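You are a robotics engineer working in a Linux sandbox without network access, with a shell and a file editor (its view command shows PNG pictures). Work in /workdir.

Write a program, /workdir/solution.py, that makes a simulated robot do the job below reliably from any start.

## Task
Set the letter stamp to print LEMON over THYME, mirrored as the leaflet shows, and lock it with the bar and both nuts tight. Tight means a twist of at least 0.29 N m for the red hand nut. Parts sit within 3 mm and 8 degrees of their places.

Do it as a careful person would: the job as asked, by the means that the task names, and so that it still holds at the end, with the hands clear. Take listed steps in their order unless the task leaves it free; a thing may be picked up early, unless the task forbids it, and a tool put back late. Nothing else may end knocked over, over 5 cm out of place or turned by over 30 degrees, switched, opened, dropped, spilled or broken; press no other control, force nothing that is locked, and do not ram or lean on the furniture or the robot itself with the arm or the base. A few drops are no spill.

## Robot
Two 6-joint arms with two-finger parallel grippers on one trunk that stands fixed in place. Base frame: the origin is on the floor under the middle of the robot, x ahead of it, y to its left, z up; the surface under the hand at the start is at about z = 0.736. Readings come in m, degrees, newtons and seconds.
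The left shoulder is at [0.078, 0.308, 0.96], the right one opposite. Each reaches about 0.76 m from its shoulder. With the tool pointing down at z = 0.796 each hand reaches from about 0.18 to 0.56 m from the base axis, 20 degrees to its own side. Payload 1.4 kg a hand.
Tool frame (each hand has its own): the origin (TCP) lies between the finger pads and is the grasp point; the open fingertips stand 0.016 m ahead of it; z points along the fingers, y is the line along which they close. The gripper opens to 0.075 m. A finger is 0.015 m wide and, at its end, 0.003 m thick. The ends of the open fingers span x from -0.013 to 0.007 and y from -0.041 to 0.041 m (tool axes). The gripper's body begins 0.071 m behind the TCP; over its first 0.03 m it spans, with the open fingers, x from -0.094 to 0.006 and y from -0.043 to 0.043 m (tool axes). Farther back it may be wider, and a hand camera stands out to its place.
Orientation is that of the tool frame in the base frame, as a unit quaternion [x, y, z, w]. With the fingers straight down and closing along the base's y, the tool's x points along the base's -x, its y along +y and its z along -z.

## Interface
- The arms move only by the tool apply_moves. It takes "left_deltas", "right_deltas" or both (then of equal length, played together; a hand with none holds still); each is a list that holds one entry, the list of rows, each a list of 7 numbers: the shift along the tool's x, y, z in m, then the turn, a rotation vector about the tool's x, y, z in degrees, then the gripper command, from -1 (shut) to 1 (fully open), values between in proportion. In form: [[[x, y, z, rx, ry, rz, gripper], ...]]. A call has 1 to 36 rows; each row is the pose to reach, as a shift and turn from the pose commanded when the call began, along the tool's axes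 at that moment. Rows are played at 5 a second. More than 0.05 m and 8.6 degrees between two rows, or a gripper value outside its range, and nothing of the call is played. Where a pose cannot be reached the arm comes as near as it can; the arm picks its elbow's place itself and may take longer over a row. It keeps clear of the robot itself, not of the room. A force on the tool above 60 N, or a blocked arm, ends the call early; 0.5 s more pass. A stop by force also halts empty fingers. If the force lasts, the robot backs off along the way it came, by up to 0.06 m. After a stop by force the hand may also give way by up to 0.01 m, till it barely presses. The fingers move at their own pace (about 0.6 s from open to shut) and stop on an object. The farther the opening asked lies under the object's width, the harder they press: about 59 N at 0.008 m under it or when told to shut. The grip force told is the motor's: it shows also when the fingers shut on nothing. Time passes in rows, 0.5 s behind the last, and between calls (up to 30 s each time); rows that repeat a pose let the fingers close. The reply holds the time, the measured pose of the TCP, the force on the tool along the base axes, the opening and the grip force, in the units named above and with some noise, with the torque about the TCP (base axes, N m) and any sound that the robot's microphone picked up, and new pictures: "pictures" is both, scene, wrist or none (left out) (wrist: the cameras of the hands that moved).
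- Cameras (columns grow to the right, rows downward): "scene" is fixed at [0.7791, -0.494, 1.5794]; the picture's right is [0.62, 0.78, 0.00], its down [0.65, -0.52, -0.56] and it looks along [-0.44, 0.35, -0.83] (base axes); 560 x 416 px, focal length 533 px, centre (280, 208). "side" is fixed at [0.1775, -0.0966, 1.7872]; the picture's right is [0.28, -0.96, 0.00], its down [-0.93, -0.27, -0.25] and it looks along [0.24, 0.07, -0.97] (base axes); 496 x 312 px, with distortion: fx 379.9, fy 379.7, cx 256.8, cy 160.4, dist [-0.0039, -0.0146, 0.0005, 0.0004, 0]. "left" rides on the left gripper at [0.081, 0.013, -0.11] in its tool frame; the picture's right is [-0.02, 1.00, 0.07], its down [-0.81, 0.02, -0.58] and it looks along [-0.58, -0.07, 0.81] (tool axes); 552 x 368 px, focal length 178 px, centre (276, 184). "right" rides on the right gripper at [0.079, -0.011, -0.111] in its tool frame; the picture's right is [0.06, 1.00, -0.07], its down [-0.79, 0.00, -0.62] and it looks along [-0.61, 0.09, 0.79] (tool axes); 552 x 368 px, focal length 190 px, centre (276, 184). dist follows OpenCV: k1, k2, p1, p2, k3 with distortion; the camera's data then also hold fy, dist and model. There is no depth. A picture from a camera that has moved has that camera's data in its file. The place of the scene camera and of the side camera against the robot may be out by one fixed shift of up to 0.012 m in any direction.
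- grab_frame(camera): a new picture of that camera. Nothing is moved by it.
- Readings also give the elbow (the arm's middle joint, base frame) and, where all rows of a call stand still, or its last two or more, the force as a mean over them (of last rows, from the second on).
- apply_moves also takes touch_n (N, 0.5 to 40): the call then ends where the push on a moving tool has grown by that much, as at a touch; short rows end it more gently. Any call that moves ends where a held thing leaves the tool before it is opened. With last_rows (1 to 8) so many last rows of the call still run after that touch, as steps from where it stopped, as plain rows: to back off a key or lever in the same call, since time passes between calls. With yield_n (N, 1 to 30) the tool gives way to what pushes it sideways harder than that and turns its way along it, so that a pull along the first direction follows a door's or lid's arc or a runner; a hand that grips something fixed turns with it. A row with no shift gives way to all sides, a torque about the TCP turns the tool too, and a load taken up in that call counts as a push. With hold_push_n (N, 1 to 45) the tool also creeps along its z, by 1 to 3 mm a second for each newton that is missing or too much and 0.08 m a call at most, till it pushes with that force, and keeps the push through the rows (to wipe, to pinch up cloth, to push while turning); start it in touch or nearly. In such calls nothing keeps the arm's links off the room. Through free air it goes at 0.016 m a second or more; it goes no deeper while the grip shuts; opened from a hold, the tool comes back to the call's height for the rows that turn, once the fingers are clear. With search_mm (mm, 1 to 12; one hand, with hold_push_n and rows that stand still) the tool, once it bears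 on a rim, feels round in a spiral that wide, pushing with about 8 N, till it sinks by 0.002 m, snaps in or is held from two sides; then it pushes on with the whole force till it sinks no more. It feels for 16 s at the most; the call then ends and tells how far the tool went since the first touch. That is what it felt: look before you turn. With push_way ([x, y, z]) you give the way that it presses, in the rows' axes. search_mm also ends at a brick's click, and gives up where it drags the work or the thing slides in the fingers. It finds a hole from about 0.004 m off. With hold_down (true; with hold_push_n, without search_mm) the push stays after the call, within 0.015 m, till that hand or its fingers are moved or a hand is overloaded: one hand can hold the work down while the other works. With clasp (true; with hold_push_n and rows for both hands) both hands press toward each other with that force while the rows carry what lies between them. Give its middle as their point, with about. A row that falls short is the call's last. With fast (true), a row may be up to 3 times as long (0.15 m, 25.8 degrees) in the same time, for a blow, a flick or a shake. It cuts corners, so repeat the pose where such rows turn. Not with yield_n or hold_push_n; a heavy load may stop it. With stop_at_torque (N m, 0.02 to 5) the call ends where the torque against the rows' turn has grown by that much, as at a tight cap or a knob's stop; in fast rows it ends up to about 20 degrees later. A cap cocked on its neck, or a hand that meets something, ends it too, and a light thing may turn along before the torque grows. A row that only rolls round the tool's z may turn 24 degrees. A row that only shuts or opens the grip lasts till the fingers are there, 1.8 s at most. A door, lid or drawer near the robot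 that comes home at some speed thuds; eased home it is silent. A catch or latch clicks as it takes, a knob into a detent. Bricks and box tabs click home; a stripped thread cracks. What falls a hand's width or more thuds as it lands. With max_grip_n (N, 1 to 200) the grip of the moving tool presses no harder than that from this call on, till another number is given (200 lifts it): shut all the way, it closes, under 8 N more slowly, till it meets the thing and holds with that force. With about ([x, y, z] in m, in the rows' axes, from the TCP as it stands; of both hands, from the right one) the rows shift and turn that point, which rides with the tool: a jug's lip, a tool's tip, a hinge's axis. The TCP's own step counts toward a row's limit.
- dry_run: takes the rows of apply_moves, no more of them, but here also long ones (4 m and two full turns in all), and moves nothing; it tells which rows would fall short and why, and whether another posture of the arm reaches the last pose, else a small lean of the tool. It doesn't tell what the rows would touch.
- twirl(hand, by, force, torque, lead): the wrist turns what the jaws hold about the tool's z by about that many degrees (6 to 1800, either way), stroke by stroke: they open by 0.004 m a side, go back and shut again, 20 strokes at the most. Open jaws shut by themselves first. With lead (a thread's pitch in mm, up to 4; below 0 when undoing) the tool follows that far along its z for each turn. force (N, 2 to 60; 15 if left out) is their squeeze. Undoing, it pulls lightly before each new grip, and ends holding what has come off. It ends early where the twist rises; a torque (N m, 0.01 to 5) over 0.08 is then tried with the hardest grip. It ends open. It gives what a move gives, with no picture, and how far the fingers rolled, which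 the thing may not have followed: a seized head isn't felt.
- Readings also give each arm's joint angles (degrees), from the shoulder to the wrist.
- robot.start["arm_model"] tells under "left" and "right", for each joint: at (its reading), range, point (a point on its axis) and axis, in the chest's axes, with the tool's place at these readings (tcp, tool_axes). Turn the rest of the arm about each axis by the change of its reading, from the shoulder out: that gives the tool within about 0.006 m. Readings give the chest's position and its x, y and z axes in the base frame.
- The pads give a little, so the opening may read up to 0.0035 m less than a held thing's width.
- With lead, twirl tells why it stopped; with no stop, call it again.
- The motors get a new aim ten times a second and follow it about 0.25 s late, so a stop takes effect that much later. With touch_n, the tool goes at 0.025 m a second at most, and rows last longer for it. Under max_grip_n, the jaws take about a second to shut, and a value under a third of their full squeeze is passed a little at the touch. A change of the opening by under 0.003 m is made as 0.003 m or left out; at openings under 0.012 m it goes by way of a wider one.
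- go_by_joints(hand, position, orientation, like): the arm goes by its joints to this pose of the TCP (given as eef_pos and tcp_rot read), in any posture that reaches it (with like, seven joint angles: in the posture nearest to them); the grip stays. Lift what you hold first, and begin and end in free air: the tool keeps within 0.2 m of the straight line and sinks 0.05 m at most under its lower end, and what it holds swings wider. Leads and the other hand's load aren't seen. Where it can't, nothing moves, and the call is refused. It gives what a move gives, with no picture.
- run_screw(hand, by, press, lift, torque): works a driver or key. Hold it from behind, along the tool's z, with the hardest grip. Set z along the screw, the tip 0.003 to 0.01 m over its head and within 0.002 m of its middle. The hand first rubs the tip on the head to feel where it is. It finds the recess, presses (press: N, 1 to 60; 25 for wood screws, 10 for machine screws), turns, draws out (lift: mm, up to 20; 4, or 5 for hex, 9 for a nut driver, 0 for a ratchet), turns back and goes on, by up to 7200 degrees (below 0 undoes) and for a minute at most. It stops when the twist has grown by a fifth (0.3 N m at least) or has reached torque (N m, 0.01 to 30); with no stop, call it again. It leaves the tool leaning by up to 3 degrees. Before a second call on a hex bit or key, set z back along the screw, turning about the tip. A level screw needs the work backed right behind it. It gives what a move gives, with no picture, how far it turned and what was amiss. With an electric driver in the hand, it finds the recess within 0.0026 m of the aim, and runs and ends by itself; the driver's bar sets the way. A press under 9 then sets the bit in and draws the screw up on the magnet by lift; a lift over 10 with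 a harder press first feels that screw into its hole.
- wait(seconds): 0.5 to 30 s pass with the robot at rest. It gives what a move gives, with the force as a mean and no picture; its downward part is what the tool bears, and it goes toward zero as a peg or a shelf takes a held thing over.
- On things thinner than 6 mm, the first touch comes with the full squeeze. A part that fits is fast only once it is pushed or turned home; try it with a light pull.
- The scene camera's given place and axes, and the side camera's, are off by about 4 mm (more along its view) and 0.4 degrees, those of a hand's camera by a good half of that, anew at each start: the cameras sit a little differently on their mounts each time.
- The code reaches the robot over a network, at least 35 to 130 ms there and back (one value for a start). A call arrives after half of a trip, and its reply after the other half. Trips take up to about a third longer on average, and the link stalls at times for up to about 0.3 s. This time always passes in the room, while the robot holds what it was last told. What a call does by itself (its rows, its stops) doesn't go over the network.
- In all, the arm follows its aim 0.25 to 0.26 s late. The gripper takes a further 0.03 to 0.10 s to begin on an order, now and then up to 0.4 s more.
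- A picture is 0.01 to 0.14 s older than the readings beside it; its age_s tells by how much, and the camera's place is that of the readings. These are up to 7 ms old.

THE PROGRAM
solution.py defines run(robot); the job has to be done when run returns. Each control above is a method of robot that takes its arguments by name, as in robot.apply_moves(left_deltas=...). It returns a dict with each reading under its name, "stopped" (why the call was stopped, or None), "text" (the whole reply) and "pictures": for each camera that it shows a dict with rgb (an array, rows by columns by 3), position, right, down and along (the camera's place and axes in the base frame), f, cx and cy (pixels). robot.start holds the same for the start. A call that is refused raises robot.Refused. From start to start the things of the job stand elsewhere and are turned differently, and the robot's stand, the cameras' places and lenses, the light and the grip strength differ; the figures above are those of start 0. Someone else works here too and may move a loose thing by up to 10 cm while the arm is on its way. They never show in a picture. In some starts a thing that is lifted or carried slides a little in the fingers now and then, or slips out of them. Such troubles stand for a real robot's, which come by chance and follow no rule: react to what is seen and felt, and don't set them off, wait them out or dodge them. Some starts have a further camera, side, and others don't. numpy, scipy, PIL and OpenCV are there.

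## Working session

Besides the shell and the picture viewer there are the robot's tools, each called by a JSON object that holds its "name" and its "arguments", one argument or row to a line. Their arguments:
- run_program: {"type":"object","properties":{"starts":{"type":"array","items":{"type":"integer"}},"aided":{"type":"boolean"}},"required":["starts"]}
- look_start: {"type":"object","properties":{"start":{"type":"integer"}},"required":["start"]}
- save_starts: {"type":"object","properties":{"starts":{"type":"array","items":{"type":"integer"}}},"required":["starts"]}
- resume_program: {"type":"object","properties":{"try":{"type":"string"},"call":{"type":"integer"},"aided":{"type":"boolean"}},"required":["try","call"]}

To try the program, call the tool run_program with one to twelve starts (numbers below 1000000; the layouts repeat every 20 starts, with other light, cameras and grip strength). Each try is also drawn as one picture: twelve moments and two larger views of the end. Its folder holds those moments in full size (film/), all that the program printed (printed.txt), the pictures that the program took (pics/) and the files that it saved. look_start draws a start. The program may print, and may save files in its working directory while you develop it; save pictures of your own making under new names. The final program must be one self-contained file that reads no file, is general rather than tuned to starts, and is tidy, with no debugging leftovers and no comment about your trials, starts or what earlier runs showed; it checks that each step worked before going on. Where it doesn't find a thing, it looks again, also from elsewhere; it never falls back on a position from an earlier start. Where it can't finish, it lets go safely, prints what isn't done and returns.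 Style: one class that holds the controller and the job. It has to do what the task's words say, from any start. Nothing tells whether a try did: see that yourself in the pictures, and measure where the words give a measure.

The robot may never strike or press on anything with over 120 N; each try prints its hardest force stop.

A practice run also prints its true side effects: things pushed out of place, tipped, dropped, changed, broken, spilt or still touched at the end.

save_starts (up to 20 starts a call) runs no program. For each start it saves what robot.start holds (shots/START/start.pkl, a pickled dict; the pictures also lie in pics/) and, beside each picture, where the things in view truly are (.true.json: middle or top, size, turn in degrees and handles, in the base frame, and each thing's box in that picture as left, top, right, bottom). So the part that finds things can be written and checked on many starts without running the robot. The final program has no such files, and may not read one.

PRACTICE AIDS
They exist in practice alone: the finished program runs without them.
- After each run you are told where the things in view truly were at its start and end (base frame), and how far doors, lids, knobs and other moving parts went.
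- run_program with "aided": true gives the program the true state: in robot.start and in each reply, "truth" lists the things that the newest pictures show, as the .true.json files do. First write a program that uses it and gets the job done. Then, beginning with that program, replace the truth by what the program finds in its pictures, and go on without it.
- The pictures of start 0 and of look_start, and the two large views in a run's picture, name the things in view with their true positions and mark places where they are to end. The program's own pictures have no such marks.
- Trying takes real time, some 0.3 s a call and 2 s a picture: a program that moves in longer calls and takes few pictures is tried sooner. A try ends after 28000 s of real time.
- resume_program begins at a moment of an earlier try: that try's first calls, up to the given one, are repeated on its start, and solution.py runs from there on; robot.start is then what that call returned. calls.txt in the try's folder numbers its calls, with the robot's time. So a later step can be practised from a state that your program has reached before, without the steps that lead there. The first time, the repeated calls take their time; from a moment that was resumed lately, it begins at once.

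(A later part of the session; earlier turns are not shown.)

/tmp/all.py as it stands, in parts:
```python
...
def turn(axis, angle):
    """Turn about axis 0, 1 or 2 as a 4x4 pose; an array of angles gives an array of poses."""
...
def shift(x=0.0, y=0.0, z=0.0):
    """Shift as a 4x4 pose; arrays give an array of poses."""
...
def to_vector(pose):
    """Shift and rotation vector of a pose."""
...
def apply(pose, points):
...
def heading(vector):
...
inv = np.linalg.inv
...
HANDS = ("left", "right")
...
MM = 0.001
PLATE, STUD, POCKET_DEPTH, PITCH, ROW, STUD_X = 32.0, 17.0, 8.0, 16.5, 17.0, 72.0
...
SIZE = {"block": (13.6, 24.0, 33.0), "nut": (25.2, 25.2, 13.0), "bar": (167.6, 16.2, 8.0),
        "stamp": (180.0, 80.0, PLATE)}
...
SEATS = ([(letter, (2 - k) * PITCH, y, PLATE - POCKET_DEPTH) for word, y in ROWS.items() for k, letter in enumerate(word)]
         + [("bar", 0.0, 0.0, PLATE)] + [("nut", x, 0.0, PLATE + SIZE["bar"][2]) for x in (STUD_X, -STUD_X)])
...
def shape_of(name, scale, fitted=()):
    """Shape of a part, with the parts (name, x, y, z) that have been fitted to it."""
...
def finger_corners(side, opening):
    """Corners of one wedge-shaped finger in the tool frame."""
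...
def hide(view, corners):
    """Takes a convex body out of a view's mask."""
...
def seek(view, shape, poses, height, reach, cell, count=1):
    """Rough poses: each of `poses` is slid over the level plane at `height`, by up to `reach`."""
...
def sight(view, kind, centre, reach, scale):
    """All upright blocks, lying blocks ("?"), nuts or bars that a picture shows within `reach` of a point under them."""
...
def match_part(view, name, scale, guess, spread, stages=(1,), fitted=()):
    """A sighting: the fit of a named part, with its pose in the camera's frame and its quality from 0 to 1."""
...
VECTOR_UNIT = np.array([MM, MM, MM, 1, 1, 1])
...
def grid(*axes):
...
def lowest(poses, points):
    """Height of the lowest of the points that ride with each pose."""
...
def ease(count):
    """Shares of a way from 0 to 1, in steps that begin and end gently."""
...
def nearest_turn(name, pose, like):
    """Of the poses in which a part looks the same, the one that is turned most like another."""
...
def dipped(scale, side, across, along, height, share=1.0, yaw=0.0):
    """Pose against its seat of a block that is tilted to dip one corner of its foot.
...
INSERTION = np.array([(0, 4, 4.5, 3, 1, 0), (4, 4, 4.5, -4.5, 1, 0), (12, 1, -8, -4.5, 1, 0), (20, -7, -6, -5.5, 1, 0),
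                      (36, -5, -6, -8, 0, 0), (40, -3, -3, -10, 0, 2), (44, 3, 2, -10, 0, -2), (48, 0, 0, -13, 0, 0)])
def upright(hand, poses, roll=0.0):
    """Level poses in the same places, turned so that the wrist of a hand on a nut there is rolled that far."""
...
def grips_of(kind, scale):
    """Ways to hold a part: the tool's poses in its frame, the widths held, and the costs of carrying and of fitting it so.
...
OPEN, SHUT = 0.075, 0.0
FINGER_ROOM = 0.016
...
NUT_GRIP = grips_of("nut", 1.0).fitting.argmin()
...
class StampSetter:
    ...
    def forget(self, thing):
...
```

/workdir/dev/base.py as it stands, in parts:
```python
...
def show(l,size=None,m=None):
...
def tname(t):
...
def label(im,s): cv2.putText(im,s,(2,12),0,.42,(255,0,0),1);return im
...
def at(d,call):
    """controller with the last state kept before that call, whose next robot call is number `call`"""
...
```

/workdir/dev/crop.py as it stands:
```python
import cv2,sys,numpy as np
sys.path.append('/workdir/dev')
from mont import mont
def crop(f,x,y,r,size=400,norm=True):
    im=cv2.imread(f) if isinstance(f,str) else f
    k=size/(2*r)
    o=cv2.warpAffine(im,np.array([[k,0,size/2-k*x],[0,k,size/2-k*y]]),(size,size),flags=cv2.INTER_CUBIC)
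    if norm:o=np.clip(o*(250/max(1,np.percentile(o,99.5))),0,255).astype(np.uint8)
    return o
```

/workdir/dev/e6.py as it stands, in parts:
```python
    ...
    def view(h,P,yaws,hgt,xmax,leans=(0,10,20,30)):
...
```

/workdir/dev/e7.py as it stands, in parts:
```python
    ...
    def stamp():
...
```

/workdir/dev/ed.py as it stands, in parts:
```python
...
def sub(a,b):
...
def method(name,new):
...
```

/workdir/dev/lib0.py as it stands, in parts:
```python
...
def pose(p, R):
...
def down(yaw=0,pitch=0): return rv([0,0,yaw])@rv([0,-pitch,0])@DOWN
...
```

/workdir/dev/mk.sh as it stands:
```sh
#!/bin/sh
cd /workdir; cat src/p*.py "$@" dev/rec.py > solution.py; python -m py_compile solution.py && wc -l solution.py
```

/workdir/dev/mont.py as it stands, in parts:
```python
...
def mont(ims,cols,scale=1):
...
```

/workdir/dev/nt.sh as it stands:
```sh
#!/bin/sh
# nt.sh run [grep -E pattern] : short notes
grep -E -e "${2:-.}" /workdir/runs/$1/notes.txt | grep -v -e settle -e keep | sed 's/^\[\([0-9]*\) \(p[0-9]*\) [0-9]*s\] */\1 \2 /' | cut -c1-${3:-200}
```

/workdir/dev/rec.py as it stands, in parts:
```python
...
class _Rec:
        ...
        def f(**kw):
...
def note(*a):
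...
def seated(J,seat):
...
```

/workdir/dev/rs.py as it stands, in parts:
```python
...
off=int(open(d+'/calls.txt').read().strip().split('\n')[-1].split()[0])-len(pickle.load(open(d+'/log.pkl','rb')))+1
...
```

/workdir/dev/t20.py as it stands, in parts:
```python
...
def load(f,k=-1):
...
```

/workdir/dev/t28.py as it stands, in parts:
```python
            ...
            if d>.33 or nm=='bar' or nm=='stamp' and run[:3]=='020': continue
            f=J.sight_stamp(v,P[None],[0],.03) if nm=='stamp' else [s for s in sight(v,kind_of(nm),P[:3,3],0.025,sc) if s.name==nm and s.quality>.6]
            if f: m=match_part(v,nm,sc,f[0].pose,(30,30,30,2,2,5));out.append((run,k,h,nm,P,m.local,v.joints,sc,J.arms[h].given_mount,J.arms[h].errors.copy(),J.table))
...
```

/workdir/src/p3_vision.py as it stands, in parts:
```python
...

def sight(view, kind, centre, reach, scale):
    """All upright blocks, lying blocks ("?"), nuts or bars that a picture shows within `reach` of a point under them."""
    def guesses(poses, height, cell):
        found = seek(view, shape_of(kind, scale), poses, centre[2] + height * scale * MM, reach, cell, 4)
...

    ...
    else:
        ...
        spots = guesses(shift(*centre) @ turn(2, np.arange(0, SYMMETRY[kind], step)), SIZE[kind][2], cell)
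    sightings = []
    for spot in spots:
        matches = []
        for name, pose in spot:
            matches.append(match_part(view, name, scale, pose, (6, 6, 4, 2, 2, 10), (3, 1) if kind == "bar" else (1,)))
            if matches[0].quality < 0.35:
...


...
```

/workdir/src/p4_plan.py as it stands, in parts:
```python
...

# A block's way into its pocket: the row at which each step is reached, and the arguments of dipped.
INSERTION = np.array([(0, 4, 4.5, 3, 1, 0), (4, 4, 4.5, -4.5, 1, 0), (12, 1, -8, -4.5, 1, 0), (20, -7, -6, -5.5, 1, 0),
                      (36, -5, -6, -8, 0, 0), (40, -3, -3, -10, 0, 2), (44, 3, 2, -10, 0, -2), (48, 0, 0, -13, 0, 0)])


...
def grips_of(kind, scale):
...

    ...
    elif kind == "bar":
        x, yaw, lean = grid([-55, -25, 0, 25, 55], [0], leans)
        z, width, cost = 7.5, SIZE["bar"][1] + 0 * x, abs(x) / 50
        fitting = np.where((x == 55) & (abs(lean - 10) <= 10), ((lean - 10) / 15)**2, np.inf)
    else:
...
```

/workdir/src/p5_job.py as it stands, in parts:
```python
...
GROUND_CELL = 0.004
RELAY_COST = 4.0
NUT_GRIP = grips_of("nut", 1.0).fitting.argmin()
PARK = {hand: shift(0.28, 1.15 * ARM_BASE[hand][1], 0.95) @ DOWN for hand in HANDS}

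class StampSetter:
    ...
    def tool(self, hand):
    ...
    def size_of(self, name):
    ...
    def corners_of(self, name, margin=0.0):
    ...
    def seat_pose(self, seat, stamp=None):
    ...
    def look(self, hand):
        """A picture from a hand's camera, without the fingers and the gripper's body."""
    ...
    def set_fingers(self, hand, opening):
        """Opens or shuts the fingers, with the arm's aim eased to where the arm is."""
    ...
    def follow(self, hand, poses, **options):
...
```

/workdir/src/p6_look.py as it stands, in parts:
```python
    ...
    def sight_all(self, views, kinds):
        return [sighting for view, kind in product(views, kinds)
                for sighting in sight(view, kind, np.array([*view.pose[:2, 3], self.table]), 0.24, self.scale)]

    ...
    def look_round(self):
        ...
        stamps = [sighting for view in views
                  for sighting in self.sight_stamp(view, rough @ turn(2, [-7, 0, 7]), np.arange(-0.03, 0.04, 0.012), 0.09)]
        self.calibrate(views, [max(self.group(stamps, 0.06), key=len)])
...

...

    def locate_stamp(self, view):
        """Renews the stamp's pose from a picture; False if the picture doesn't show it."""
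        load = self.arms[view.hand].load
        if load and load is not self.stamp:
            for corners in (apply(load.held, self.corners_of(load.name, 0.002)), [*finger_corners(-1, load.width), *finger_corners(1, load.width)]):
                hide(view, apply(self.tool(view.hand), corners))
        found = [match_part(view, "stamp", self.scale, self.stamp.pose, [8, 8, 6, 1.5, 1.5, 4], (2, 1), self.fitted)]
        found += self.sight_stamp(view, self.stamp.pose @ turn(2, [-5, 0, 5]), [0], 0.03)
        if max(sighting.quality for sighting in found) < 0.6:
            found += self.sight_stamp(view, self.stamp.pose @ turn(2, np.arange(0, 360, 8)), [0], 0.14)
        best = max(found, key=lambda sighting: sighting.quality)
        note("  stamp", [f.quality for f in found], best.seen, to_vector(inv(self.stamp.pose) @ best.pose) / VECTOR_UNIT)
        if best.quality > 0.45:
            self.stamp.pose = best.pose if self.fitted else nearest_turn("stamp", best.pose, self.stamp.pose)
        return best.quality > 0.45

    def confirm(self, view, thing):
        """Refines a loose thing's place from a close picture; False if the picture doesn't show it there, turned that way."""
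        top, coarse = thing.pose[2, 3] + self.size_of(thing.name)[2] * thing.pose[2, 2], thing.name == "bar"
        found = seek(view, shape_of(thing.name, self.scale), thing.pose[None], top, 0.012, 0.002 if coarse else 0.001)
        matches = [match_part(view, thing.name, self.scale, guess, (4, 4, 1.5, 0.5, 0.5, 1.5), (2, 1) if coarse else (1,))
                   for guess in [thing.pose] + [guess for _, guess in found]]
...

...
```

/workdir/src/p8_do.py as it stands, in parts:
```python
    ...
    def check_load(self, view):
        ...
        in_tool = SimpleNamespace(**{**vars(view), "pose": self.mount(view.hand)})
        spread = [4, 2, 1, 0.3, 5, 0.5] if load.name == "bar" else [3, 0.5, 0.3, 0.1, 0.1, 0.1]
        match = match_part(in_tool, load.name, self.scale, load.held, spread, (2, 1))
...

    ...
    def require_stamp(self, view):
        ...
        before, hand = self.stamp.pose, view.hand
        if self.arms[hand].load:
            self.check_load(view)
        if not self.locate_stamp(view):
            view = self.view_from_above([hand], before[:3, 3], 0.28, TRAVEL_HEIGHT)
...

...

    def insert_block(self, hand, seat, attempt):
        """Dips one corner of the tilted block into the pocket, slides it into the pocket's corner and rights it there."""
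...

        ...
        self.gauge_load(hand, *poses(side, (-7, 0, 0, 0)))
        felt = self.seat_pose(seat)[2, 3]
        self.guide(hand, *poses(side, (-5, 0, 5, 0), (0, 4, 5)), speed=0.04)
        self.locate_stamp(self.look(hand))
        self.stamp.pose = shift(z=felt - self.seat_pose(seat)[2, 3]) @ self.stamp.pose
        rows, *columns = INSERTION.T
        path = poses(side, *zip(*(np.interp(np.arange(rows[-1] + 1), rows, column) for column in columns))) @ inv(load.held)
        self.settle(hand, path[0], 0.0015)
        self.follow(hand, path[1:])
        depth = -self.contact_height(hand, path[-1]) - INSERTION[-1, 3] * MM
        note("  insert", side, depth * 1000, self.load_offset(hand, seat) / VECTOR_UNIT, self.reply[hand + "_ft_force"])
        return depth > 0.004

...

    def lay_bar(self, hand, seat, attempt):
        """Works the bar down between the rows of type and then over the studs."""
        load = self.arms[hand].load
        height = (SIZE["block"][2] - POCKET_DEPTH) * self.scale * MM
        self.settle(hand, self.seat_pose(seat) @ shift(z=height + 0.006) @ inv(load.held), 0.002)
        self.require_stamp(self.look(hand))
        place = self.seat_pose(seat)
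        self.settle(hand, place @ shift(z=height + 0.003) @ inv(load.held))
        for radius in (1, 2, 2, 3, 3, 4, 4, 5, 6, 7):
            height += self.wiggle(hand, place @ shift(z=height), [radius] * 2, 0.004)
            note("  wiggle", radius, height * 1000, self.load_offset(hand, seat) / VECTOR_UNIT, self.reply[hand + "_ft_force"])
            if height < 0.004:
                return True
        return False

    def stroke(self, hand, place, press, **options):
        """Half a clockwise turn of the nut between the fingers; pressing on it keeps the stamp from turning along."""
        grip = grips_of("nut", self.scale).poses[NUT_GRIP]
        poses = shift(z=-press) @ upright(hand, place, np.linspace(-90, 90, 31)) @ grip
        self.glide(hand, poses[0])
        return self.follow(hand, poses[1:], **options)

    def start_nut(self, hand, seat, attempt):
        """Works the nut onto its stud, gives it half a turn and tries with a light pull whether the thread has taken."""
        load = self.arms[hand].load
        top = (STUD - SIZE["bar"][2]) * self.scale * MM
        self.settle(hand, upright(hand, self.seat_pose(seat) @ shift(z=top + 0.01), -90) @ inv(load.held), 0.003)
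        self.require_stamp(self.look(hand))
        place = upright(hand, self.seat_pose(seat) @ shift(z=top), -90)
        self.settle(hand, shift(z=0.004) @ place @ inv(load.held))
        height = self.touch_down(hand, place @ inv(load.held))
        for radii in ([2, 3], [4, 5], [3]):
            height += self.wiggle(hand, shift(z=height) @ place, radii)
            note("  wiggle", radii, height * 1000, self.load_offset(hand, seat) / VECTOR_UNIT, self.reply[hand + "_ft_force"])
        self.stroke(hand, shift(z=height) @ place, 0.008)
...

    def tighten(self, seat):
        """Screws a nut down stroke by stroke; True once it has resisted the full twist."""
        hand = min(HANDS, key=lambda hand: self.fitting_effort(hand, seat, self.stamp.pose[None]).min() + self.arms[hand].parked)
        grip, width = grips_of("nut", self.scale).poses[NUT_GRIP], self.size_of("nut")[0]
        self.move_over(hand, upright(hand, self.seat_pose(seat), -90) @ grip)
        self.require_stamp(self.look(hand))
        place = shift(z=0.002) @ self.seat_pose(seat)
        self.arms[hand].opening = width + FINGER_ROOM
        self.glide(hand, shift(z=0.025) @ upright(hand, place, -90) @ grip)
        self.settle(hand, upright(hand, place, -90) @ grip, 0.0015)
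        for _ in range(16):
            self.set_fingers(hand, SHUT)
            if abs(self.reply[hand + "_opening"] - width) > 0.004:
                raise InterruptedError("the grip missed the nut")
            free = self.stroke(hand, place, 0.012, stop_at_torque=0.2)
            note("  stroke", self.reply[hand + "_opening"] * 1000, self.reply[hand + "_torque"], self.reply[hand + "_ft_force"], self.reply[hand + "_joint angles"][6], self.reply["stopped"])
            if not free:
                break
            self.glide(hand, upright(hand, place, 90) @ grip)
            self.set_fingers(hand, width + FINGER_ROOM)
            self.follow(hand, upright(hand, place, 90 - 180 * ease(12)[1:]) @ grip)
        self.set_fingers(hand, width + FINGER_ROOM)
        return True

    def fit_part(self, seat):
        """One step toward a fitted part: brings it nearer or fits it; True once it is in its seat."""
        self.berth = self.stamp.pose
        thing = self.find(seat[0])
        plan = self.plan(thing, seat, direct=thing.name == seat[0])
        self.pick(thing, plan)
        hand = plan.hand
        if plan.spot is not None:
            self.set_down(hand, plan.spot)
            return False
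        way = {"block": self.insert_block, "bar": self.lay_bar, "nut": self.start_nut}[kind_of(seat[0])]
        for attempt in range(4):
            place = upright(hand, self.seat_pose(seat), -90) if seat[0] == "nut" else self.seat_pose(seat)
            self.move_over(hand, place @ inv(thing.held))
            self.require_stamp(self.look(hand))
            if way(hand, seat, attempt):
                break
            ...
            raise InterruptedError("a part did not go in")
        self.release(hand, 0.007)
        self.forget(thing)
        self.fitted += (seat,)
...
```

```bash
cd /workdir && sh dev/nt.sh 025_start0 "." 170 | awk '$1>180' | grep -v wiggle; python dev/pv.py 025_start0 f 45 47 57 58
```

```text
182 p42 near bar 0.02 [[bar 0.97]]
182 p42 at (-10,3,4;2)
184 p43 near bar 0.02 [[bar 0.98]]
184 p43 at (-10,4,4;2)
184 p43 plan bar right cost 1.19 take 1.13 grip 54 slack 0 tilt 10.12 direct
186 p44 confirm bar [0.44 0.5] 0.77 0.65 1 [0.66 1.8 -3.6 0.69 0.06 0.84]
188 p45 confirm bar [0.46 0.57] 0.76 0.75 1 [-1.8 0.11 -2 -0.59 0.28 -0.53]
190 p45 touch 5.39 pressed 10.39 [-3.5 -2.1 29.9]
193 p45 grip 14.4 14.96 59.4 [-0.57 0 1]
196 p46 load 0.95 [-1.9 0.02 1.7 0.94 0.66 -0.57]
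196 p46 stamp [0.63] 0.56 [-0.74 -0.34 0.79 -0.31 -0.29 -0.14]
198 p47 load 0.91 [-1.8 0.07 1.3 0.09 1.6 -0.17]
198 p47 stamp [0.63] 0.58 [-1.1 0.36 -0.55 0.38 0.36 -0.11]
214 p48 load 0.92 [-0.19 0.2 0.22 0.54 1.9 -0.28]
214 p48 stamp [0.7] 0.54 [-4.9 0.09 0.94 1 0.48 -0.07]
216 p49 load 0.92 [-0.53 -0.12 -0.09 0.21 0.75 -0.06]
216 p49 stamp [0.64] 0.58 [-0.9 -0.07 0.64 -0.23 -0.02 0.09]
232 p50 load 0.9 [0.5 0.05 -1.3 0.84 2.7 -0.16]
232 p50 stamp [0.17] 0.47 [8.3 0.66 -20.5 -2.8 -1.1 1.9]
234 p51 stamp [0.57] 0.47 [2 8.4 6.6 1.1 4.6 1.1]
234 p51 SETBACK the stamp was not in its place
236 p52 load 0.91 [-0.46 0.2 2.2 0.01 0.28 0.12]
238 p52 touch -2.12 pressed 2.88 [-4.2 1.5 9.4]
239 p52 touch -2.18 pressed 6.82 [-6.3 2.8 21.2]
245 p53 confirm bar [0.63 0.32] 0.77 0.82 1 [3.8 -1.5 -0.8 -0.51 0.59 -0.65]
245 p53 plan bar right cost 1.14 take 1.13 grip 54 slack 0 tilt 9.21 direct
247 p54 confirm bar [0.85 0.68] 0.91 0.94 1 [4.7 0.29 0.31 -0.73 1.1 0.35]
249 p55 confirm bar [0.65 0.6] 0.91 0.71 1 [4.6 0.08 0.43 -1.3 1.5 0.2]
251 p55 touch 5.07 pressed 10.07 [-3.5 1.1 21.3]
255 p55 grip 14.4 14.96 58.6 [-0.61 0 1.5]
258 p56 load 0.55 [-0.08 0.85 2.4 -0.07 7.9 -0.94]
258 p56 stamp [0.47] 0.53 [4.2 -3.1 -5.8 -0.19 -2 0.7]
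260 p57 load 0.48 [-1.9 -1.5 -0.11 -0.79 0.51 0.8]
260 p57 stamp [0.65] 0.57 [1.9 -0.75 -0.58 -1.2 -2.5 0.43]
276 p58 stamp [0.56] 1 [-4 0.74 1.8 -0.56 2.5 0.5]
276 p58 FITTED [bar 0 0 32] true [-17.1, -1.0, 9.6] yaw -180 tilt 7
278 p59 near nut 0.02 [[nut 0.81]]
278 p59 at (-7,2,-0;1)
278 p59 plan nut right cost 0 take 0 grip 15 slack 0 tilt 1.8 direct
280 p60 confirm nut [0.79 0.83] 0.92 0.93 1 [-2.3 0.71 0.81 -0.23 0.01 0.75]
282 p61 confirm nut [0.85 0.84] 0.94 1 1 [0.48 -2.7 3.1 0.02 0.07 0.78]
284 p61 touch 1.46 pressed 6.46 [1.1 1.5 21.6]
287 p61 grip 22.4 23.27 58.6 [0.48 0 0.82]
290 p62 load 0.65 [-1.1 -0.23 0.01 -0 -0 0]
290 p62 stamp [0.69] 0.65 [2.6 1.5 -3.1 0.43 -2.6 -0.75]
292 p63 load 0.59 [0.12 -0.16 0.05 0 -0 -0]
292 p63 stamp [0.74] 0.55 [0.35 -0.34 -0.69 0.79 0.31 -0.05]
296 p63 touch 4.45 pressed 9.45 [-2 1.1 17.3]
303 p64 load 0.9 [1.4 -0.11 0.03 -0 0.01 -0.01]
303 p64 stamp [0.59 0.61] 0.94 [6.7 -4 8.2 -2.7 -3.8 -0.94]
303 p64 pull [-1.6 0.77 7.2 -2 2.1 -135.8] [2.5 -0.2 -9.5] true [-1.4, 1.8, 13.9] yaw -14 tilt 3
308 p65 stamp [0.59 0.64] 1 [-5.7 4.3 -6.3 1.7 2.9 0.08]
308 p65 FITTED [nut 72 0 40] true [-0.6, -0.0, 4.9] yaw -14 tilt 0
310 p66 stamp [0.62 0.62] 0.75 [-0.3 0.95 0.04 -0.05 -0.08 -0.11]
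Traceback (most recent call last):
  File "solution.py", line 1635, in run
    try: _run(_R)
         ~~~~^^^^
  File "solution.py", line 1613, in run
    StampSetter(robot).work()
    ~~~~~~~~~~~~~~~~~~~~~~~^^
  File "solution.py", line 1605, in work
    self.persist(self.tighten, seat)
    ~~~~~~~~~~~~^^^^^^^^^^^^^^^^^^^^
  File "solution.py", line 1589, in persist
    if step(*arguments):
       ~~~~^^^^^^^^^^^^
  File "solution.py", line 1529, in tighten
    free = self.stroke(hand, place, 0.012, stop_at_torque=0.2)
  File "solution.py", line 1491, in stroke
    return self.follow(hand, poses[1:], **options)
           ~~~~~~~~~~~^^^^^^^^^^^^^^^^^^^^^^^^^^^^
  File "solution.py", line 781, in follow
    return self.play(hand, joints[1:-1] + lead, **options)
           ~~~~~~~~~^^^^^^^^^^^^^^^^^^^^^^^^^^^^^^^^^^^^^^
  File "solution.py", line 757, in play
    self.reply = self.robot.apply_moves(**{hand + "_deltas": [rows]}, fast=not options, **options)
                 ~~~~~~~~~~~~~~~~~~~~~~^^^^^^^^^^^^^^^^^^^^^^^^^^^^^^^^^^^^^^^^^^^^^^^^^^^^^^^^^^^
  File "solution.py", line 1627, in f
    o=getattr(s.r,n)(**kw);s.add(n,kw,o);return o
Refused: row 1 steps farther than a row can; nothing moved
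315 p66 cpu 33.28
```

View /workdir/dev/a.png

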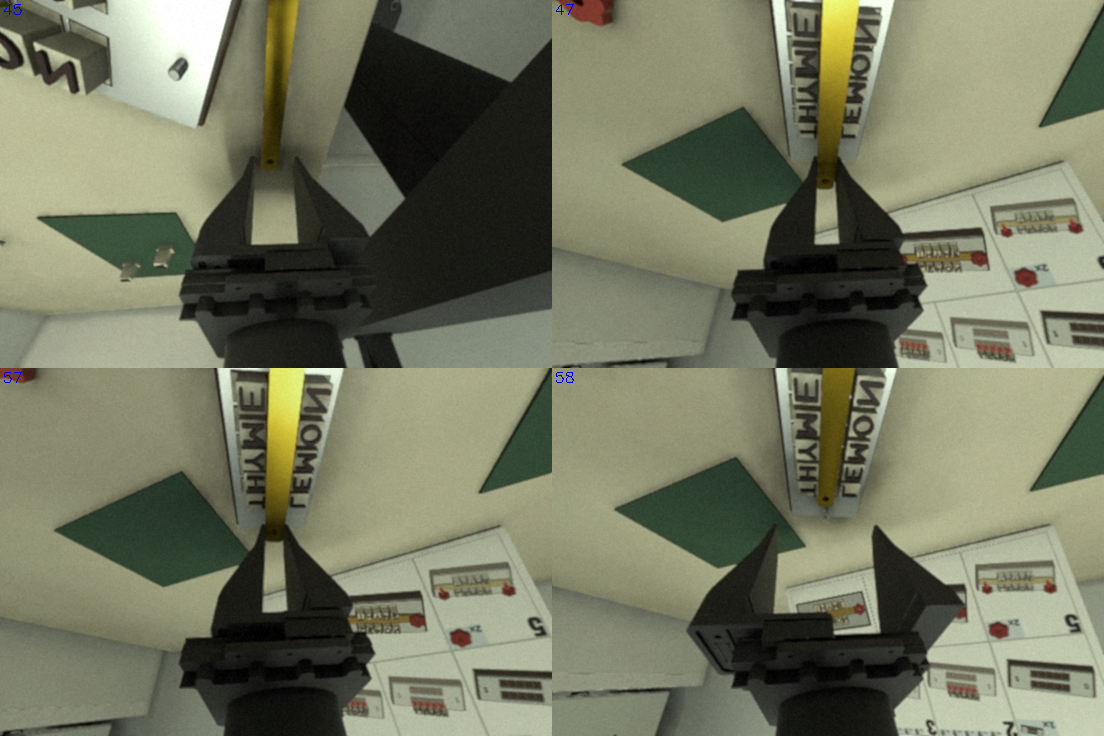

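```bash
cd /workdir && cat >> dev/base.py <<'E'
def pic(d,p):
    """controller, view and truth at picture number p"""
    L=pickle.load(open(f'/workdir/runs/{d}/log.pkl','rb'));k=[k for k,l in enumerate(L) if l[2]['pictures']][p];J=at(d,k)
    return J,J.look(L[k][1]['camera']),L[k][2].get('truth')
def truepose(t): return shift(*t['centre'][:2],t['foot_top_z'][0])@turn(2,t['yaw'])
def pair(m,s='',size=300):
    a,b,u=m.debug;k=np.percentile(a,99.5);ims=[]
    for x in (a,b*(0.3+0.7*u[...,None])):
        im=np.zeros((size,size,3),np.uint8);y=show(x,size,k)[:size,:size];im[:y.shape[0],:y.shape[1]]=y;ims.append(im)
    return label(np.hstack(ims),s)
E
cat > dev/t31.py <<'E'
exec(open('/workdir/dev/base.py').read())
ims=[]
for p in (14,15,33,39,41,46,47,56,57):
    J,v,T=pic('025_start0',p);P=truepose([t for t in T if tname(t)=='stamp'][0]);P[2,3]=J.table
    if p in(41,): J.fitted=tuple(SEATS[:10])
    if p>45: hide(v,apply(J.tool('right')@inv(grips_of('bar',J.scale).poses[54]),J.corners_of('bar',0.003)))
    for sp in ([8,8,6,1.5,1.5,4],[8,8,2,.4,.4,4]):
        m=match_part(v,'stamp',J.scale,shift(-.008,.003)@P,sp,(2,1),J.fitted);print(p,round(m.quality,2),round(m.seen,2),(m.pose-P)[:3,3]*1000,to_vector(inv(P)@m.pose)[3:],end='   ')
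    print()
    if p in (33,41,47,57): ims.append(pair(m,str(p),380))
cv2.imwrite('dev/a.png',mont(ims,2))
E
python dev/t31.py
```

```text
14 0.01 1.0 [-7.81  3.37  5.81] [-0.61 -0.85  0.74]   14 0.05 1.0 [-8.22  3.99  4.67] [-0.53 -0.69  0.77]   
15 0.66 0.97 [-7.87  3.76  0.84] [1.2  0.09 1.02]   15 0.66 0.97 [-8.04  3.61  0.82] [0.83 0.19 0.99]   
33 0.54 0.87 [-7.89  5.72 -0.26] [1.68 0.21 1.32]   33 0.55 0.87 [-8.09  5.32 -0.33] [0.91 0.21 1.22]   
39 0.54 0.81 [-7.43  4.47 -0.51] [ 1.35 -0.13  1.59]   39 0.55 0.81 [-7.57  4.02 -0.64] [ 0.55 -0.17  1.44]   
41 0.68 1.0 [-7.44  3.12 -0.35] [-0.17 -0.06  0.58]   41 0.68 1.0 [-7.41  3.16 -0.22] [ 0.01 -0.15  0.59]   
46 0.65 0.51 [-8.17  3.04  0.78] [-0.66 -0.67  0.52]   46 0.65 0.51 [-8.2   3.1   0.67] [-0.59 -0.54  0.52]   
47 0.63 0.54 [-8.98  3.78  0.04] [-0.22 -0.19  0.33]   47 0.63 0.54 [-9.11  3.85  0.14] [-0.19 -0.06  0.37]   
56 0.54 0.5 [-9.18  4.9   0.82] [1.29 1.25 0.94]   56 0.54 0.5 [-9.07  4.74  0.97] [1.1  0.95 1.01]   
57 0.66 0.55 [-9.24  4.36  1.29] [0.38 0.35 1.55]   57 0.66 0.55 [-9.11  4.29  1.22] [0.35 0.22 1.53]   
```

View /workdir/dev/a.png

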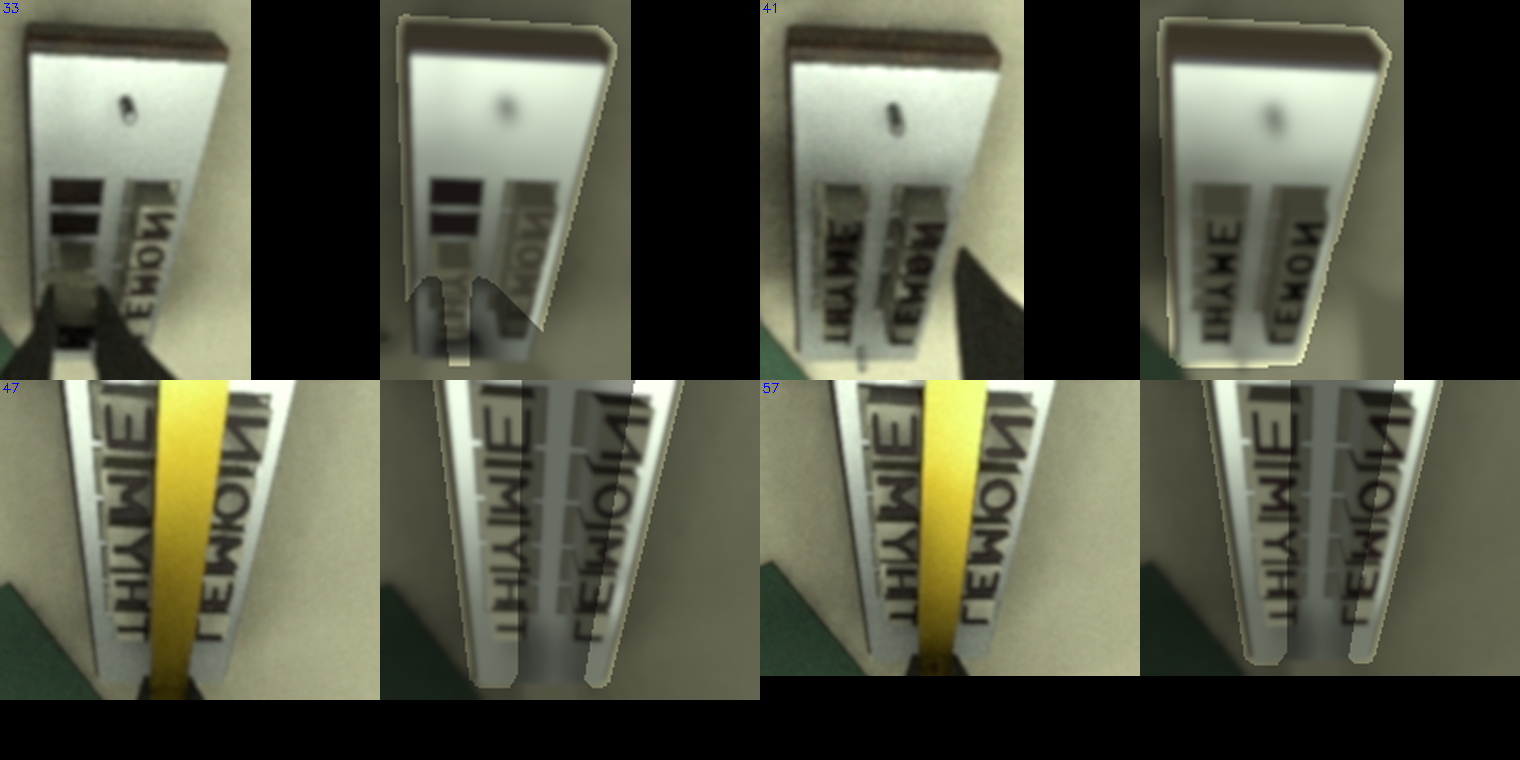

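```bash
cd /workdir && python - <<'E'
exec(open('dev/ed.py').read())
# grounded fits
sub('''def sight(view, kind, centre, reach, scale):
    """All upright blocks, lying blocks ("?"), nuts or bars that a picture shows within `reach` of a point under them."""
''','''def sight(view, kind, centre, reach, scale, doubt=0.1):
    """All upright blocks, lying blocks ("?"), nuts or bars that a picture shows within `reach` of a point under them.

    `doubt` is how many degrees the camera's tilt may be off.
    """
''')
sub("    sightings = []\n    for spot in spots:","    sightings, spread = [], (6, 6, 2 * doubt, doubt, doubt, 10)\n    for spot in spots:")
sub("pose, (6, 6, 4, 2, 2, 10), (3, 1)","pose, spread, (3, 1)")
sub("0.24, self.scale)]","0.24, self.scale, 2.0)]")
sub("guess, (4, 4, 1.5, 0.5, 0.5, 1.5),","guess, (4, 4, 0.1, 0.05, 0.05, 1.5),")
method('locate_stamp','''
    def locate_stamp(self, view):
        """Renews the stamp's pose from a picture; False if the picture doesn't show it."""
        load = self.arms[view.hand].load
        if load:
            fingers = np.concatenate([finger_corners(side, load.width) for side in (-1, 1)])
            for corners in (apply(load.held, self.corners_of(load.name, 0.002)), fingers):
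                hide(view, apply(self.tool(view.hand), corners))
        guess = shift(*self.stamp.pose[:2, 3], self.table) @ turn(2, heading(self.stamp.pose[:, 0]))
        found = [match_part(view, "stamp", self.scale, guess, [8, 8, 2, 0.4, 0.4, 4], (2, 1), self.fitted)]
        found += self.sight_stamp(view, guess @ turn(2, [-5, 0, 5]), 0.03)
        if max(sighting.quality for sighting in found) < 0.55:
            found += self.sight_stamp(view, guess @ turn(2, np.arange(0, 360, 6)), 0.14)
        best = max(found, key=lambda sighting: sighting.quality)
        note("  stamp", [f.quality for f in found], best.seen, to_vector(inv(guess) @ best.pose) / VECTOR_UNIT)
        if best.quality > 0.42:
            self.stamp.pose = best.pose if self.fitted else nearest_turn("stamp", best.pose, guess)
        return best.quality > 0.42
''')
method('sight_stamp','''
    def sight_stamp(self, view, poses, reach, rises=(0,)):
        """The stamp in a picture, sought round the given poses; at several heights while the arm's errors are unknown."""
        shape = shape_of("stamp", self.scale, self.fitted)
        found = [item for rise in rises
                 for item in seek(view, shape, shift(z=rise) @ poses, poses[0, 2, 3] + rise + PLATE * MM, reach, 0.003)]
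        likeness, guess = max(found, key=lambda item: item[0], default=(0, None))
        spread = [15, 15, 15, 4, 4, 10] if len(rises) > 1 else [8, 8, 2, 0.4, 0.4, 6]
        return [match_part(view, "stamp", self.scale, guess, spread, (2, 1), self.fitted)] if likeness > 0.3 else []
''')
sub('''self.sight_stamp(view, rough @ turn(2, [-7, 0, 7]), np.arange(-0.03, 0.04, 0.012), 0.09)]''','''self.sight_stamp(view, rough @ turn(2, [-7, 0, 7]), 0.09, np.arange(-0.03, 0.04, 0.012))
                  if sighting.quality > 0.6]''')
# bar and nut
sub("grid([-55, -25, 0, 25, 55], [0], leans)","grid([-62, -30, 0, 30, 62], [0], leans)")
sub("np.where((x == 55) & (abs(lean - 10) <= 10), ((lean - 10) / 15)**2, np.inf)","np.where((x == 62) & (abs(lean - 5) <= 15), ((lean - 5) / 15)**2, np.inf)")
sub('''# A block's way into its pocket: the row at which each step is reached, and the arguments of dipped.
''','''def hooked(place, hole, along, aside, height, pitch=0.0, yaw=0.0):
    """Pose of a part that is tilted about its hole, which lies at `hole` on its x; the offsets from `place` are in mm."""
    return place @ shift(along * MM, aside * MM, height * MM) @ turn(2, yaw) @ turn(1, pitch) @ shift(-hole)


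def tween(*steps):
    """Values for each row, from steps that give the row at which they are reached and then the values."""
    rows, *columns = np.transpose(steps)
    return np.transpose([np.interp(np.arange(rows[-1] + 1), rows, column) for column in columns])


def wobble(steps, amplitudes, period):
    """Adds a swing that dies away at both ends."""
    rows = np.arange(len(steps))
    return steps + np.outer(np.sin(2 * np.pi * rows / period) * np.minimum(rows, rows[::-1]).clip(0, 5) / 5, amplitudes)


# The ways of a block into its pocket (arguments of dipped), of a hole onto a stud and of the bar down (of hooked).
''')
sub('''np.array([(0, 4, 4.5, 3, 1, 0), (4, 4, 4.5, -4.5, 1, 0), (12, 1, -8, -4.5, 1, 0), (20, -7, -6, -5.5, 1, 0),
                      (36, -5, -6, -8, 0, 0), (40, -3, -3, -10, 0, 2), (44, 3, 2, -10, 0, -2), (48, 0, 0, -13, 0, 0)])
''','''tween((0, 4, 4.5, 3, 1, 0), (4, 4, 4.5, -4.5, 1, 0), (12, 1, -8, -4.5, 1, 0), (20, -7, -6, -5.5, 1, 0),
                  (36, -5, -6, -8, 0, 0), (40, -3, -3, -10, 0, 2), (44, 3, 2, -10, 0, -2), (48, 0, 0, -13, 0, 0))
HOOKING = wobble(tween((0, 6, 0, 3, 12, 0), (4, 6, 0, -3.5, 12, 0), (36, -10, 0, -4.5, 12, 0)), [0, 2.5, 0, 0, 0], 9)
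LOWERING = wobble(tween((0, 0, 0, -12, 9, 0), (25, -1, 0, -10, 1, 0), (60, -1, 0, -21, -3, 0), (66, 0, 0, -21, 0, 0)),
                  [0, 0, 0, 0, 2.5], 9)
''')
sub('''        rows, *columns = INSERTION.T
        path = poses(side, *zip(*(np.interp(np.arange(rows[-1] + 1), rows, column) for column in columns))) @ inv(load.held)
''','''        path = poses(side, *INSERTION) @ inv(load.held)
''')
sub("INSERTION[-1, 3]","INSERTION[-1, 2]")
sub('''        felt = self.seat_pose(seat)[2, 3]
''','')
sub('''        self.locate_stamp(self.look(hand))
        self.stamp.pose = shift(z=felt - self.seat_pose(seat)[2, 3]) @ self.stamp.pose
''','''        self.aim_at(hand, seat)
''')
sub('''    def insert_block(self''','''    def aim_at(self, hand, seat):
        """Renews the stamp's pose from close by, but keeps the height at which the seat was felt."""
        felt = self.seat_pose(seat)[2, 3]
        self.locate_stamp(self.look(hand))
        self.stamp.pose = shift(z=felt - self.seat_pose(seat)[2, 3]) @ self.stamp.pose

    def press_along(self, hand, poses):
        """Moves the load through poses; gives the height at which it ends."""
        path = poses @ inv(self.arms[hand].load.held)
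        self.follow(hand, path[1:])
        return poses[-1, 2, 3] + self.contact_height(hand, path[-1])

    def insert_block(self''')
sub('''        path = poses(side, *INSERTION) @ inv(load.held)
        self.settle(hand, path[0], 0.0015)
        self.follow(hand, path[1:])
        depth = -self.contact_height(hand, path[-1]) - INSERTION[-1, 2] * MM
        note("  insert", side, depth * 1000,''','''        path = poses(side, *INSERTION)
        self.settle(hand, path[0] @ inv(load.held), 0.0015)
        height = self.press_along(hand, path) - self.seat_pose(seat)[2, 3]
        note("  insert", side, height * 1000,''')
sub("        return depth > 0.004","        return height < 0.004")
method('wiggle','''
    def stud_top(self, hand, seat):
        """Pose of the top of the stud that a part goes onto first, turned as the part is then."""
        top = self.seat_pose((None, seat[1] or STUD_X, 0, PLATE + STUD))
        return upright(hand, top, -90) if seat[0] == "nut" else top

    def hook_on(self, hand, seat, attempt, ending):
        """Slides the tilted load over the stud until its hole catches; gives how far down the stud `ending` takes it."""
        load, hole = self.arms[hand].load, (seat[0] == "bar") * STUD_X * self.scale * MM
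        self.guide(hand, hooked(self.stud_top(hand, seat), hole, *HOOKING[0] + [0, 0, 3, 0, 0]), speed=0.04)
        self.aim_at(hand, seat)
        top = self.stud_top(hand, seat) @ shift(y=(0, 0, 0.0025, -0.0025)[attempt])
        path = hooked(top, hole, *np.concatenate([HOOKING, ending[1:]]).T)
        self.settle(hand, path[0] @ inv(load.held), 0.0015)
        depth = top[2, 3] - self.press_along(hand, path) - path[-1, 2, 0] * hole
        note("  hook", depth * 1000, self.load_offset(hand, seat) / VECTOR_UNIT, self.reply[hand + "_ft_force"], spy(self, hand, seat))
        return depth

    def rub_home(self, hand, pose):
        """Rubs with the shut fingertips on what lies under them until it has sunk to the given pose."""
        self.arms[hand].opening = SHUT
        self.move_over(hand, pose)
        height = 0.02
        self.settle(hand, shift(z=height + 0.007) @ pose, 0.002)
        for radius in (0, 0, 0.004, 0.004, 0.006, 0.006, 0.008, 0.008, 0):
            angles = np.linspace(0, 4 * np.pi, 21)
            if radius:
                self.follow(hand, shift(radius * np.cos(angles), radius * np.sin(angles), height - 0.004) @ pose)
            height += self.touch_down(hand, shift(z=height) @ pose)
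            if height < 0.004:
                return True
        return False
''')
method('lay_bar','''
    def lay_bar(self, hand, seat, attempt):
        """Hooks the held end of the bar onto its stud, lowers the bar between the rows and feels whether it is down."""
        load = self.arms[hand].load
        sinking = wobble(tween((0, *HOOKING[-1]), (6, -2, 0, -7, 12, 0), (28, *LOWERING[0])), [0, 4, 0, 0, 0], 10)
        if self.hook_on(hand, seat, attempt, sinking) < 0.007:
            return False
        path = hooked(self.stud_top(hand, seat), STUD_X * self.scale * MM, *wobble(LOWERING, [3.5, 0, 0, 0, 0], 14).T)
        height = self.press_along(hand, path) - self.seat_pose(seat)[2, 3]
        note("  lower", height * 1000, self.load_offset(hand, seat) / VECTOR_UNIT, self.reply[hand + "_ft_force"], spy(self, hand, seat))
        if height < 0.008:
            self.release(hand, 0.007)
            self.aim_at(hand, seat)
            grasp = self.seat_pose(seat) @ inv(load.held)
            if self.rub_home(hand, self.on_far_end(grasp)):
                return True
            self.rise(hand)
            self.aim_at(hand, seat)
            self.arms[hand].opening = load.width + FINGER_ROOM
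            self.move_over(hand, self.seat_pose(seat) @ inv(load.held))
            self.settle(hand, self.seat_pose(seat) @ shift(z=0.002) @ inv(load.held), 0.002)
            self.set_fingers(hand, SHUT)
            self.arms[hand].load = load
        raise InterruptedError("the bar did not go down")

    def on_far_end(self, grasp):
        """The pose, turned like `grasp`, in which the fingertips rest on the far end of the seated bar."""
        spot = self.seat_pose((None, -56, 0, PLATE + SIZE["bar"][2]))[:3, 3]
        return shift(*spot[:2] - apply(grasp, [0, 0, 0.016])[:2], spot[2] - lowest(grasp, finger_corners(1, 0))) @ grasp
''')
method('stroke','')
method('start_nut','''
    def start_nut(self, hand, seat, attempt):
        """Hooks the nut onto its stud and gives it half a turn under light pressure, so that the thread takes."""
        self.gauge_load(hand, hooked(self.stud_top(hand, seat), 0, 5.5, 0, 0))
        self.guide(hand, hooked(self.stud_top(hand, seat), 0, 5.5, 0, 6))
        righting = tween((0, *HOOKING[-1]), (12, -4, 0, -6, 0, 0), (16, 0, 0, -6, 0, 0), (30, 0, 0, -6, 0, 0), (34, 0, 0, -8, 0, 0))
        if self.hook_on(hand, seat, attempt, wobble(wobble(righting, [0, 3, 0, 0, 0], 8), [3, 0, 0, 0, 0], 11)) < 0.0015:
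            return False
        self.press_along(hand, upright(hand, shift(z=-0.01) @ self.stud_top(hand, seat), 180 * ease(30) - 90))
        note("  started", spy(self, hand, seat))
        return True
''')
method('tighten','''
    def tighten(self, seat):
        """Screws a nut down in half turns, then by a few degrees at a time; pressing on it keeps the stamp from turning along."""
        def poses(roll, press=0.0):
            return upright(hand, self.seat_pose(seat) @ shift(z=0.002 - press), roll) @ grip

        hand = min(HANDS, key=lambda hand: self.fitting_effort(hand, seat, self.stamp.pose[None]).min() + self.arms[hand].parked)
        arm, grip, width = self.arms[hand], grips_of("nut", self.scale).poses[NUT_GRIP], self.size_of("nut")[0]
        self.move_over(hand, poses(-90))
        self.require_stamp(self.look(hand))
        arm.opening = width + FINGER_ROOM
        self.glide(hand, poses(-90, -0.025))
        self.settle(hand, poses(-90), 0.0015)
        roll, press, drags = -90, 0.009, [0.1]
        for _ in range(20):
            self.set_fingers(hand, SHUT)
            if abs(self.reply[hand + "_opening"] - width) > 0.004:
                raise InterruptedError("the grip missed the nut")
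            twist = 0.0
            while roll < 89:
                self.glide(hand, poses(roll, press))
                if twist < 0.1 and self.follow(hand, poses(np.append(np.arange(roll + 5, 90, 5), 90), press), stop_at_torque=0.15):
                    drags.append(self.reply[hand + "_torque"][2])
                    roll = 90
                    note("  stroke", self.reply[hand + "_opening"] * 1000, self.reply[hand + "_torque"], self.reply[hand + "_ft_force"], press * 1000, spy(self, hand, seat))
                    break
                roll = to_vector(inv(poses(0)) @ self.tool(hand))[5] + 2 if twist < 0.1 else roll + 2
                self.follow(hand, poses(np.array([roll - 2, roll - 1, roll, roll, roll]), press))
                twist = self.reply[hand + "_torque"][2] - np.median(drags)
                press = np.clip(press + (32 - self.reply[hand + "_ft_force"][2]) / 4000, 0.006, 0.022)
                note("  step", roll, twist, self.reply[hand + "_torque"], self.reply[hand + "_ft_force"], to_vector(inv(poses(0)) @ self.tool(hand))[5], spy(self, hand, seat))
                if twist > TIGHT:
                    break
            self.set_fingers(hand, width + FINGER_ROOM)
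            if twist > TIGHT:
                return True
            self.follow(hand, poses(roll - 180 * ease(12)[1:]))
            roll -= 180
            self.aim_at(hand, seat)
        raise InterruptedError("the nut did not tighten")
''')
sub("RELAY_COST = 4.0\n","RELAY_COST = 4.0\nTIGHT = 0.42\n")
sub('''        self.release(hand, 0.007)
        self.forget(thing)''','''        if self.arms[hand].load:
            self.release(hand, 0.007)
        self.forget(thing)''')
sub('[4, 2, 1, 0.3, 5, 0.5] if load.name == "bar"','[4, 1, 0.1, 0.1, 0.1, 0.3] if load.name == "bar"')
E
cat >> dev/rec.py <<'E'
SPY=True
def spy(J,hand,seat):
    if not SPY or 'truth' not in J.reply: return ''
    T=J.robot.grab_frame(camera=hand)['truth'];return seated(J,seat)+str([(t['yaw'],t['tilt']) for t in T if tname(t)=='stamp'])+str([(tname(t),t['tilt']) for t in T if t['tilt']>2 and len(tname(t))==1])
E
python dev/rs.py 025_start0 181
```

```text
1743 solution.py
[2, 27, 46, 71, 99, 126, 155, 180, 245, 276, 308] state 180 RESUME CALL 535
```

{"name": "resume_program", "arguments": {
  "try": "025_start0",
  "call": 535,
  "aided": true
}}

```text
start 0: the program ran to its end; ended at 1561 s after 341 calls; force stops 0; side effects: ls nut1 is still touched; picture: runs/026_start0/film.png
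truly, at the start (base frame, m): letter stamp block middle [0.448, -0.168, 0.759], turned 13.0 degrees; letter l block middle [0.328, -0.05, 0.752], turned 63.0 degrees; letter e block middle [0.446, 0.005, 0.752], turned -38.0 degrees; letter m block middle [0.471, -0.073, 0.752], turned 161.0 degrees; letter o block middle [0.52, -0.031, 0.752], turned 110.0 degrees; letter n block middle [0.423, 0.264, 0.756], turned 131.0 degrees; letter t block middle [0.41, -0.036, 0.752], turned -160.0 degrees; letter h block middle [0.328, 0.016, 0.752], turned -36.0 degrees; letter y block middle [0.556, 0.106, 0.752], turned -44.0 degrees; letter m block middle [0.509, -0.432, 0.752], turned -114.0 degrees; letter e block middle [0.339, -0.328, 0.752], turned 88.0 degrees; brass lock bar middle [0.266, -0.101, 0.74], turned -86.0 degrees; red hand nut middle [0.418, 0.339, 0.742], turned 141.0 degrees; red hand nut middle [0.277, -0.267, 0.742], turned 25.0 degrees; short type mat middle [0.446, -0.315, 0.738], turned -90.0 degrees; letter r block middle [0.48, 0.185, 0.756], turned -88.0 degrees
truly, at the end (base frame, m): letter stamp block middle [0.27, -0.232, 0.759], turned -74.0 degrees; letter l block middle [0.294, -0.257, 0.774], turned -74.0 degrees; letter e block middle [0.289, -0.242, 0.774], turned -75.0 degrees; letter m block middle [0.285, -0.227, 0.774], turned -74.0 degrees; letter o block middle [0.281, -0.212, 0.774], turned 106.0 degrees; letter n block middle [0.277, -0.198, 0.774], turned 106.0 degrees; letter t block middle [0.263, -0.266, 0.774], turned -74.0 degrees; letter h block middle [0.259, -0.251, 0.774], turned 106.0 degrees; letter y block middle [0.254, -0.236, 0.774], turned -74.0 degrees; letter m block middle [0.25, -0.222, 0.774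], turned -74.0 degrees; letter e block middle [0.246, -0.206, 0.774], turned -74.0 degrees; brass lock bar middle [0.269, -0.232, 0.77], turned 106.0 degrees; red hand nut middle [0.418, 0.339, 0.742], turned 141.0 degrees; red hand nut middle [0.254, -0.164, 0.788], turned 157.0 degrees; short type mat middle [0.447, -0.33, 0.738], turned -77.0 degrees; letter a block middle [0.41, 0.135, 0.756], turned -95.0 degrees
  File "solution.py", line 1663, in persist
    raise RuntimeError("too many setbacks")
RuntimeError: too many setbacks
```

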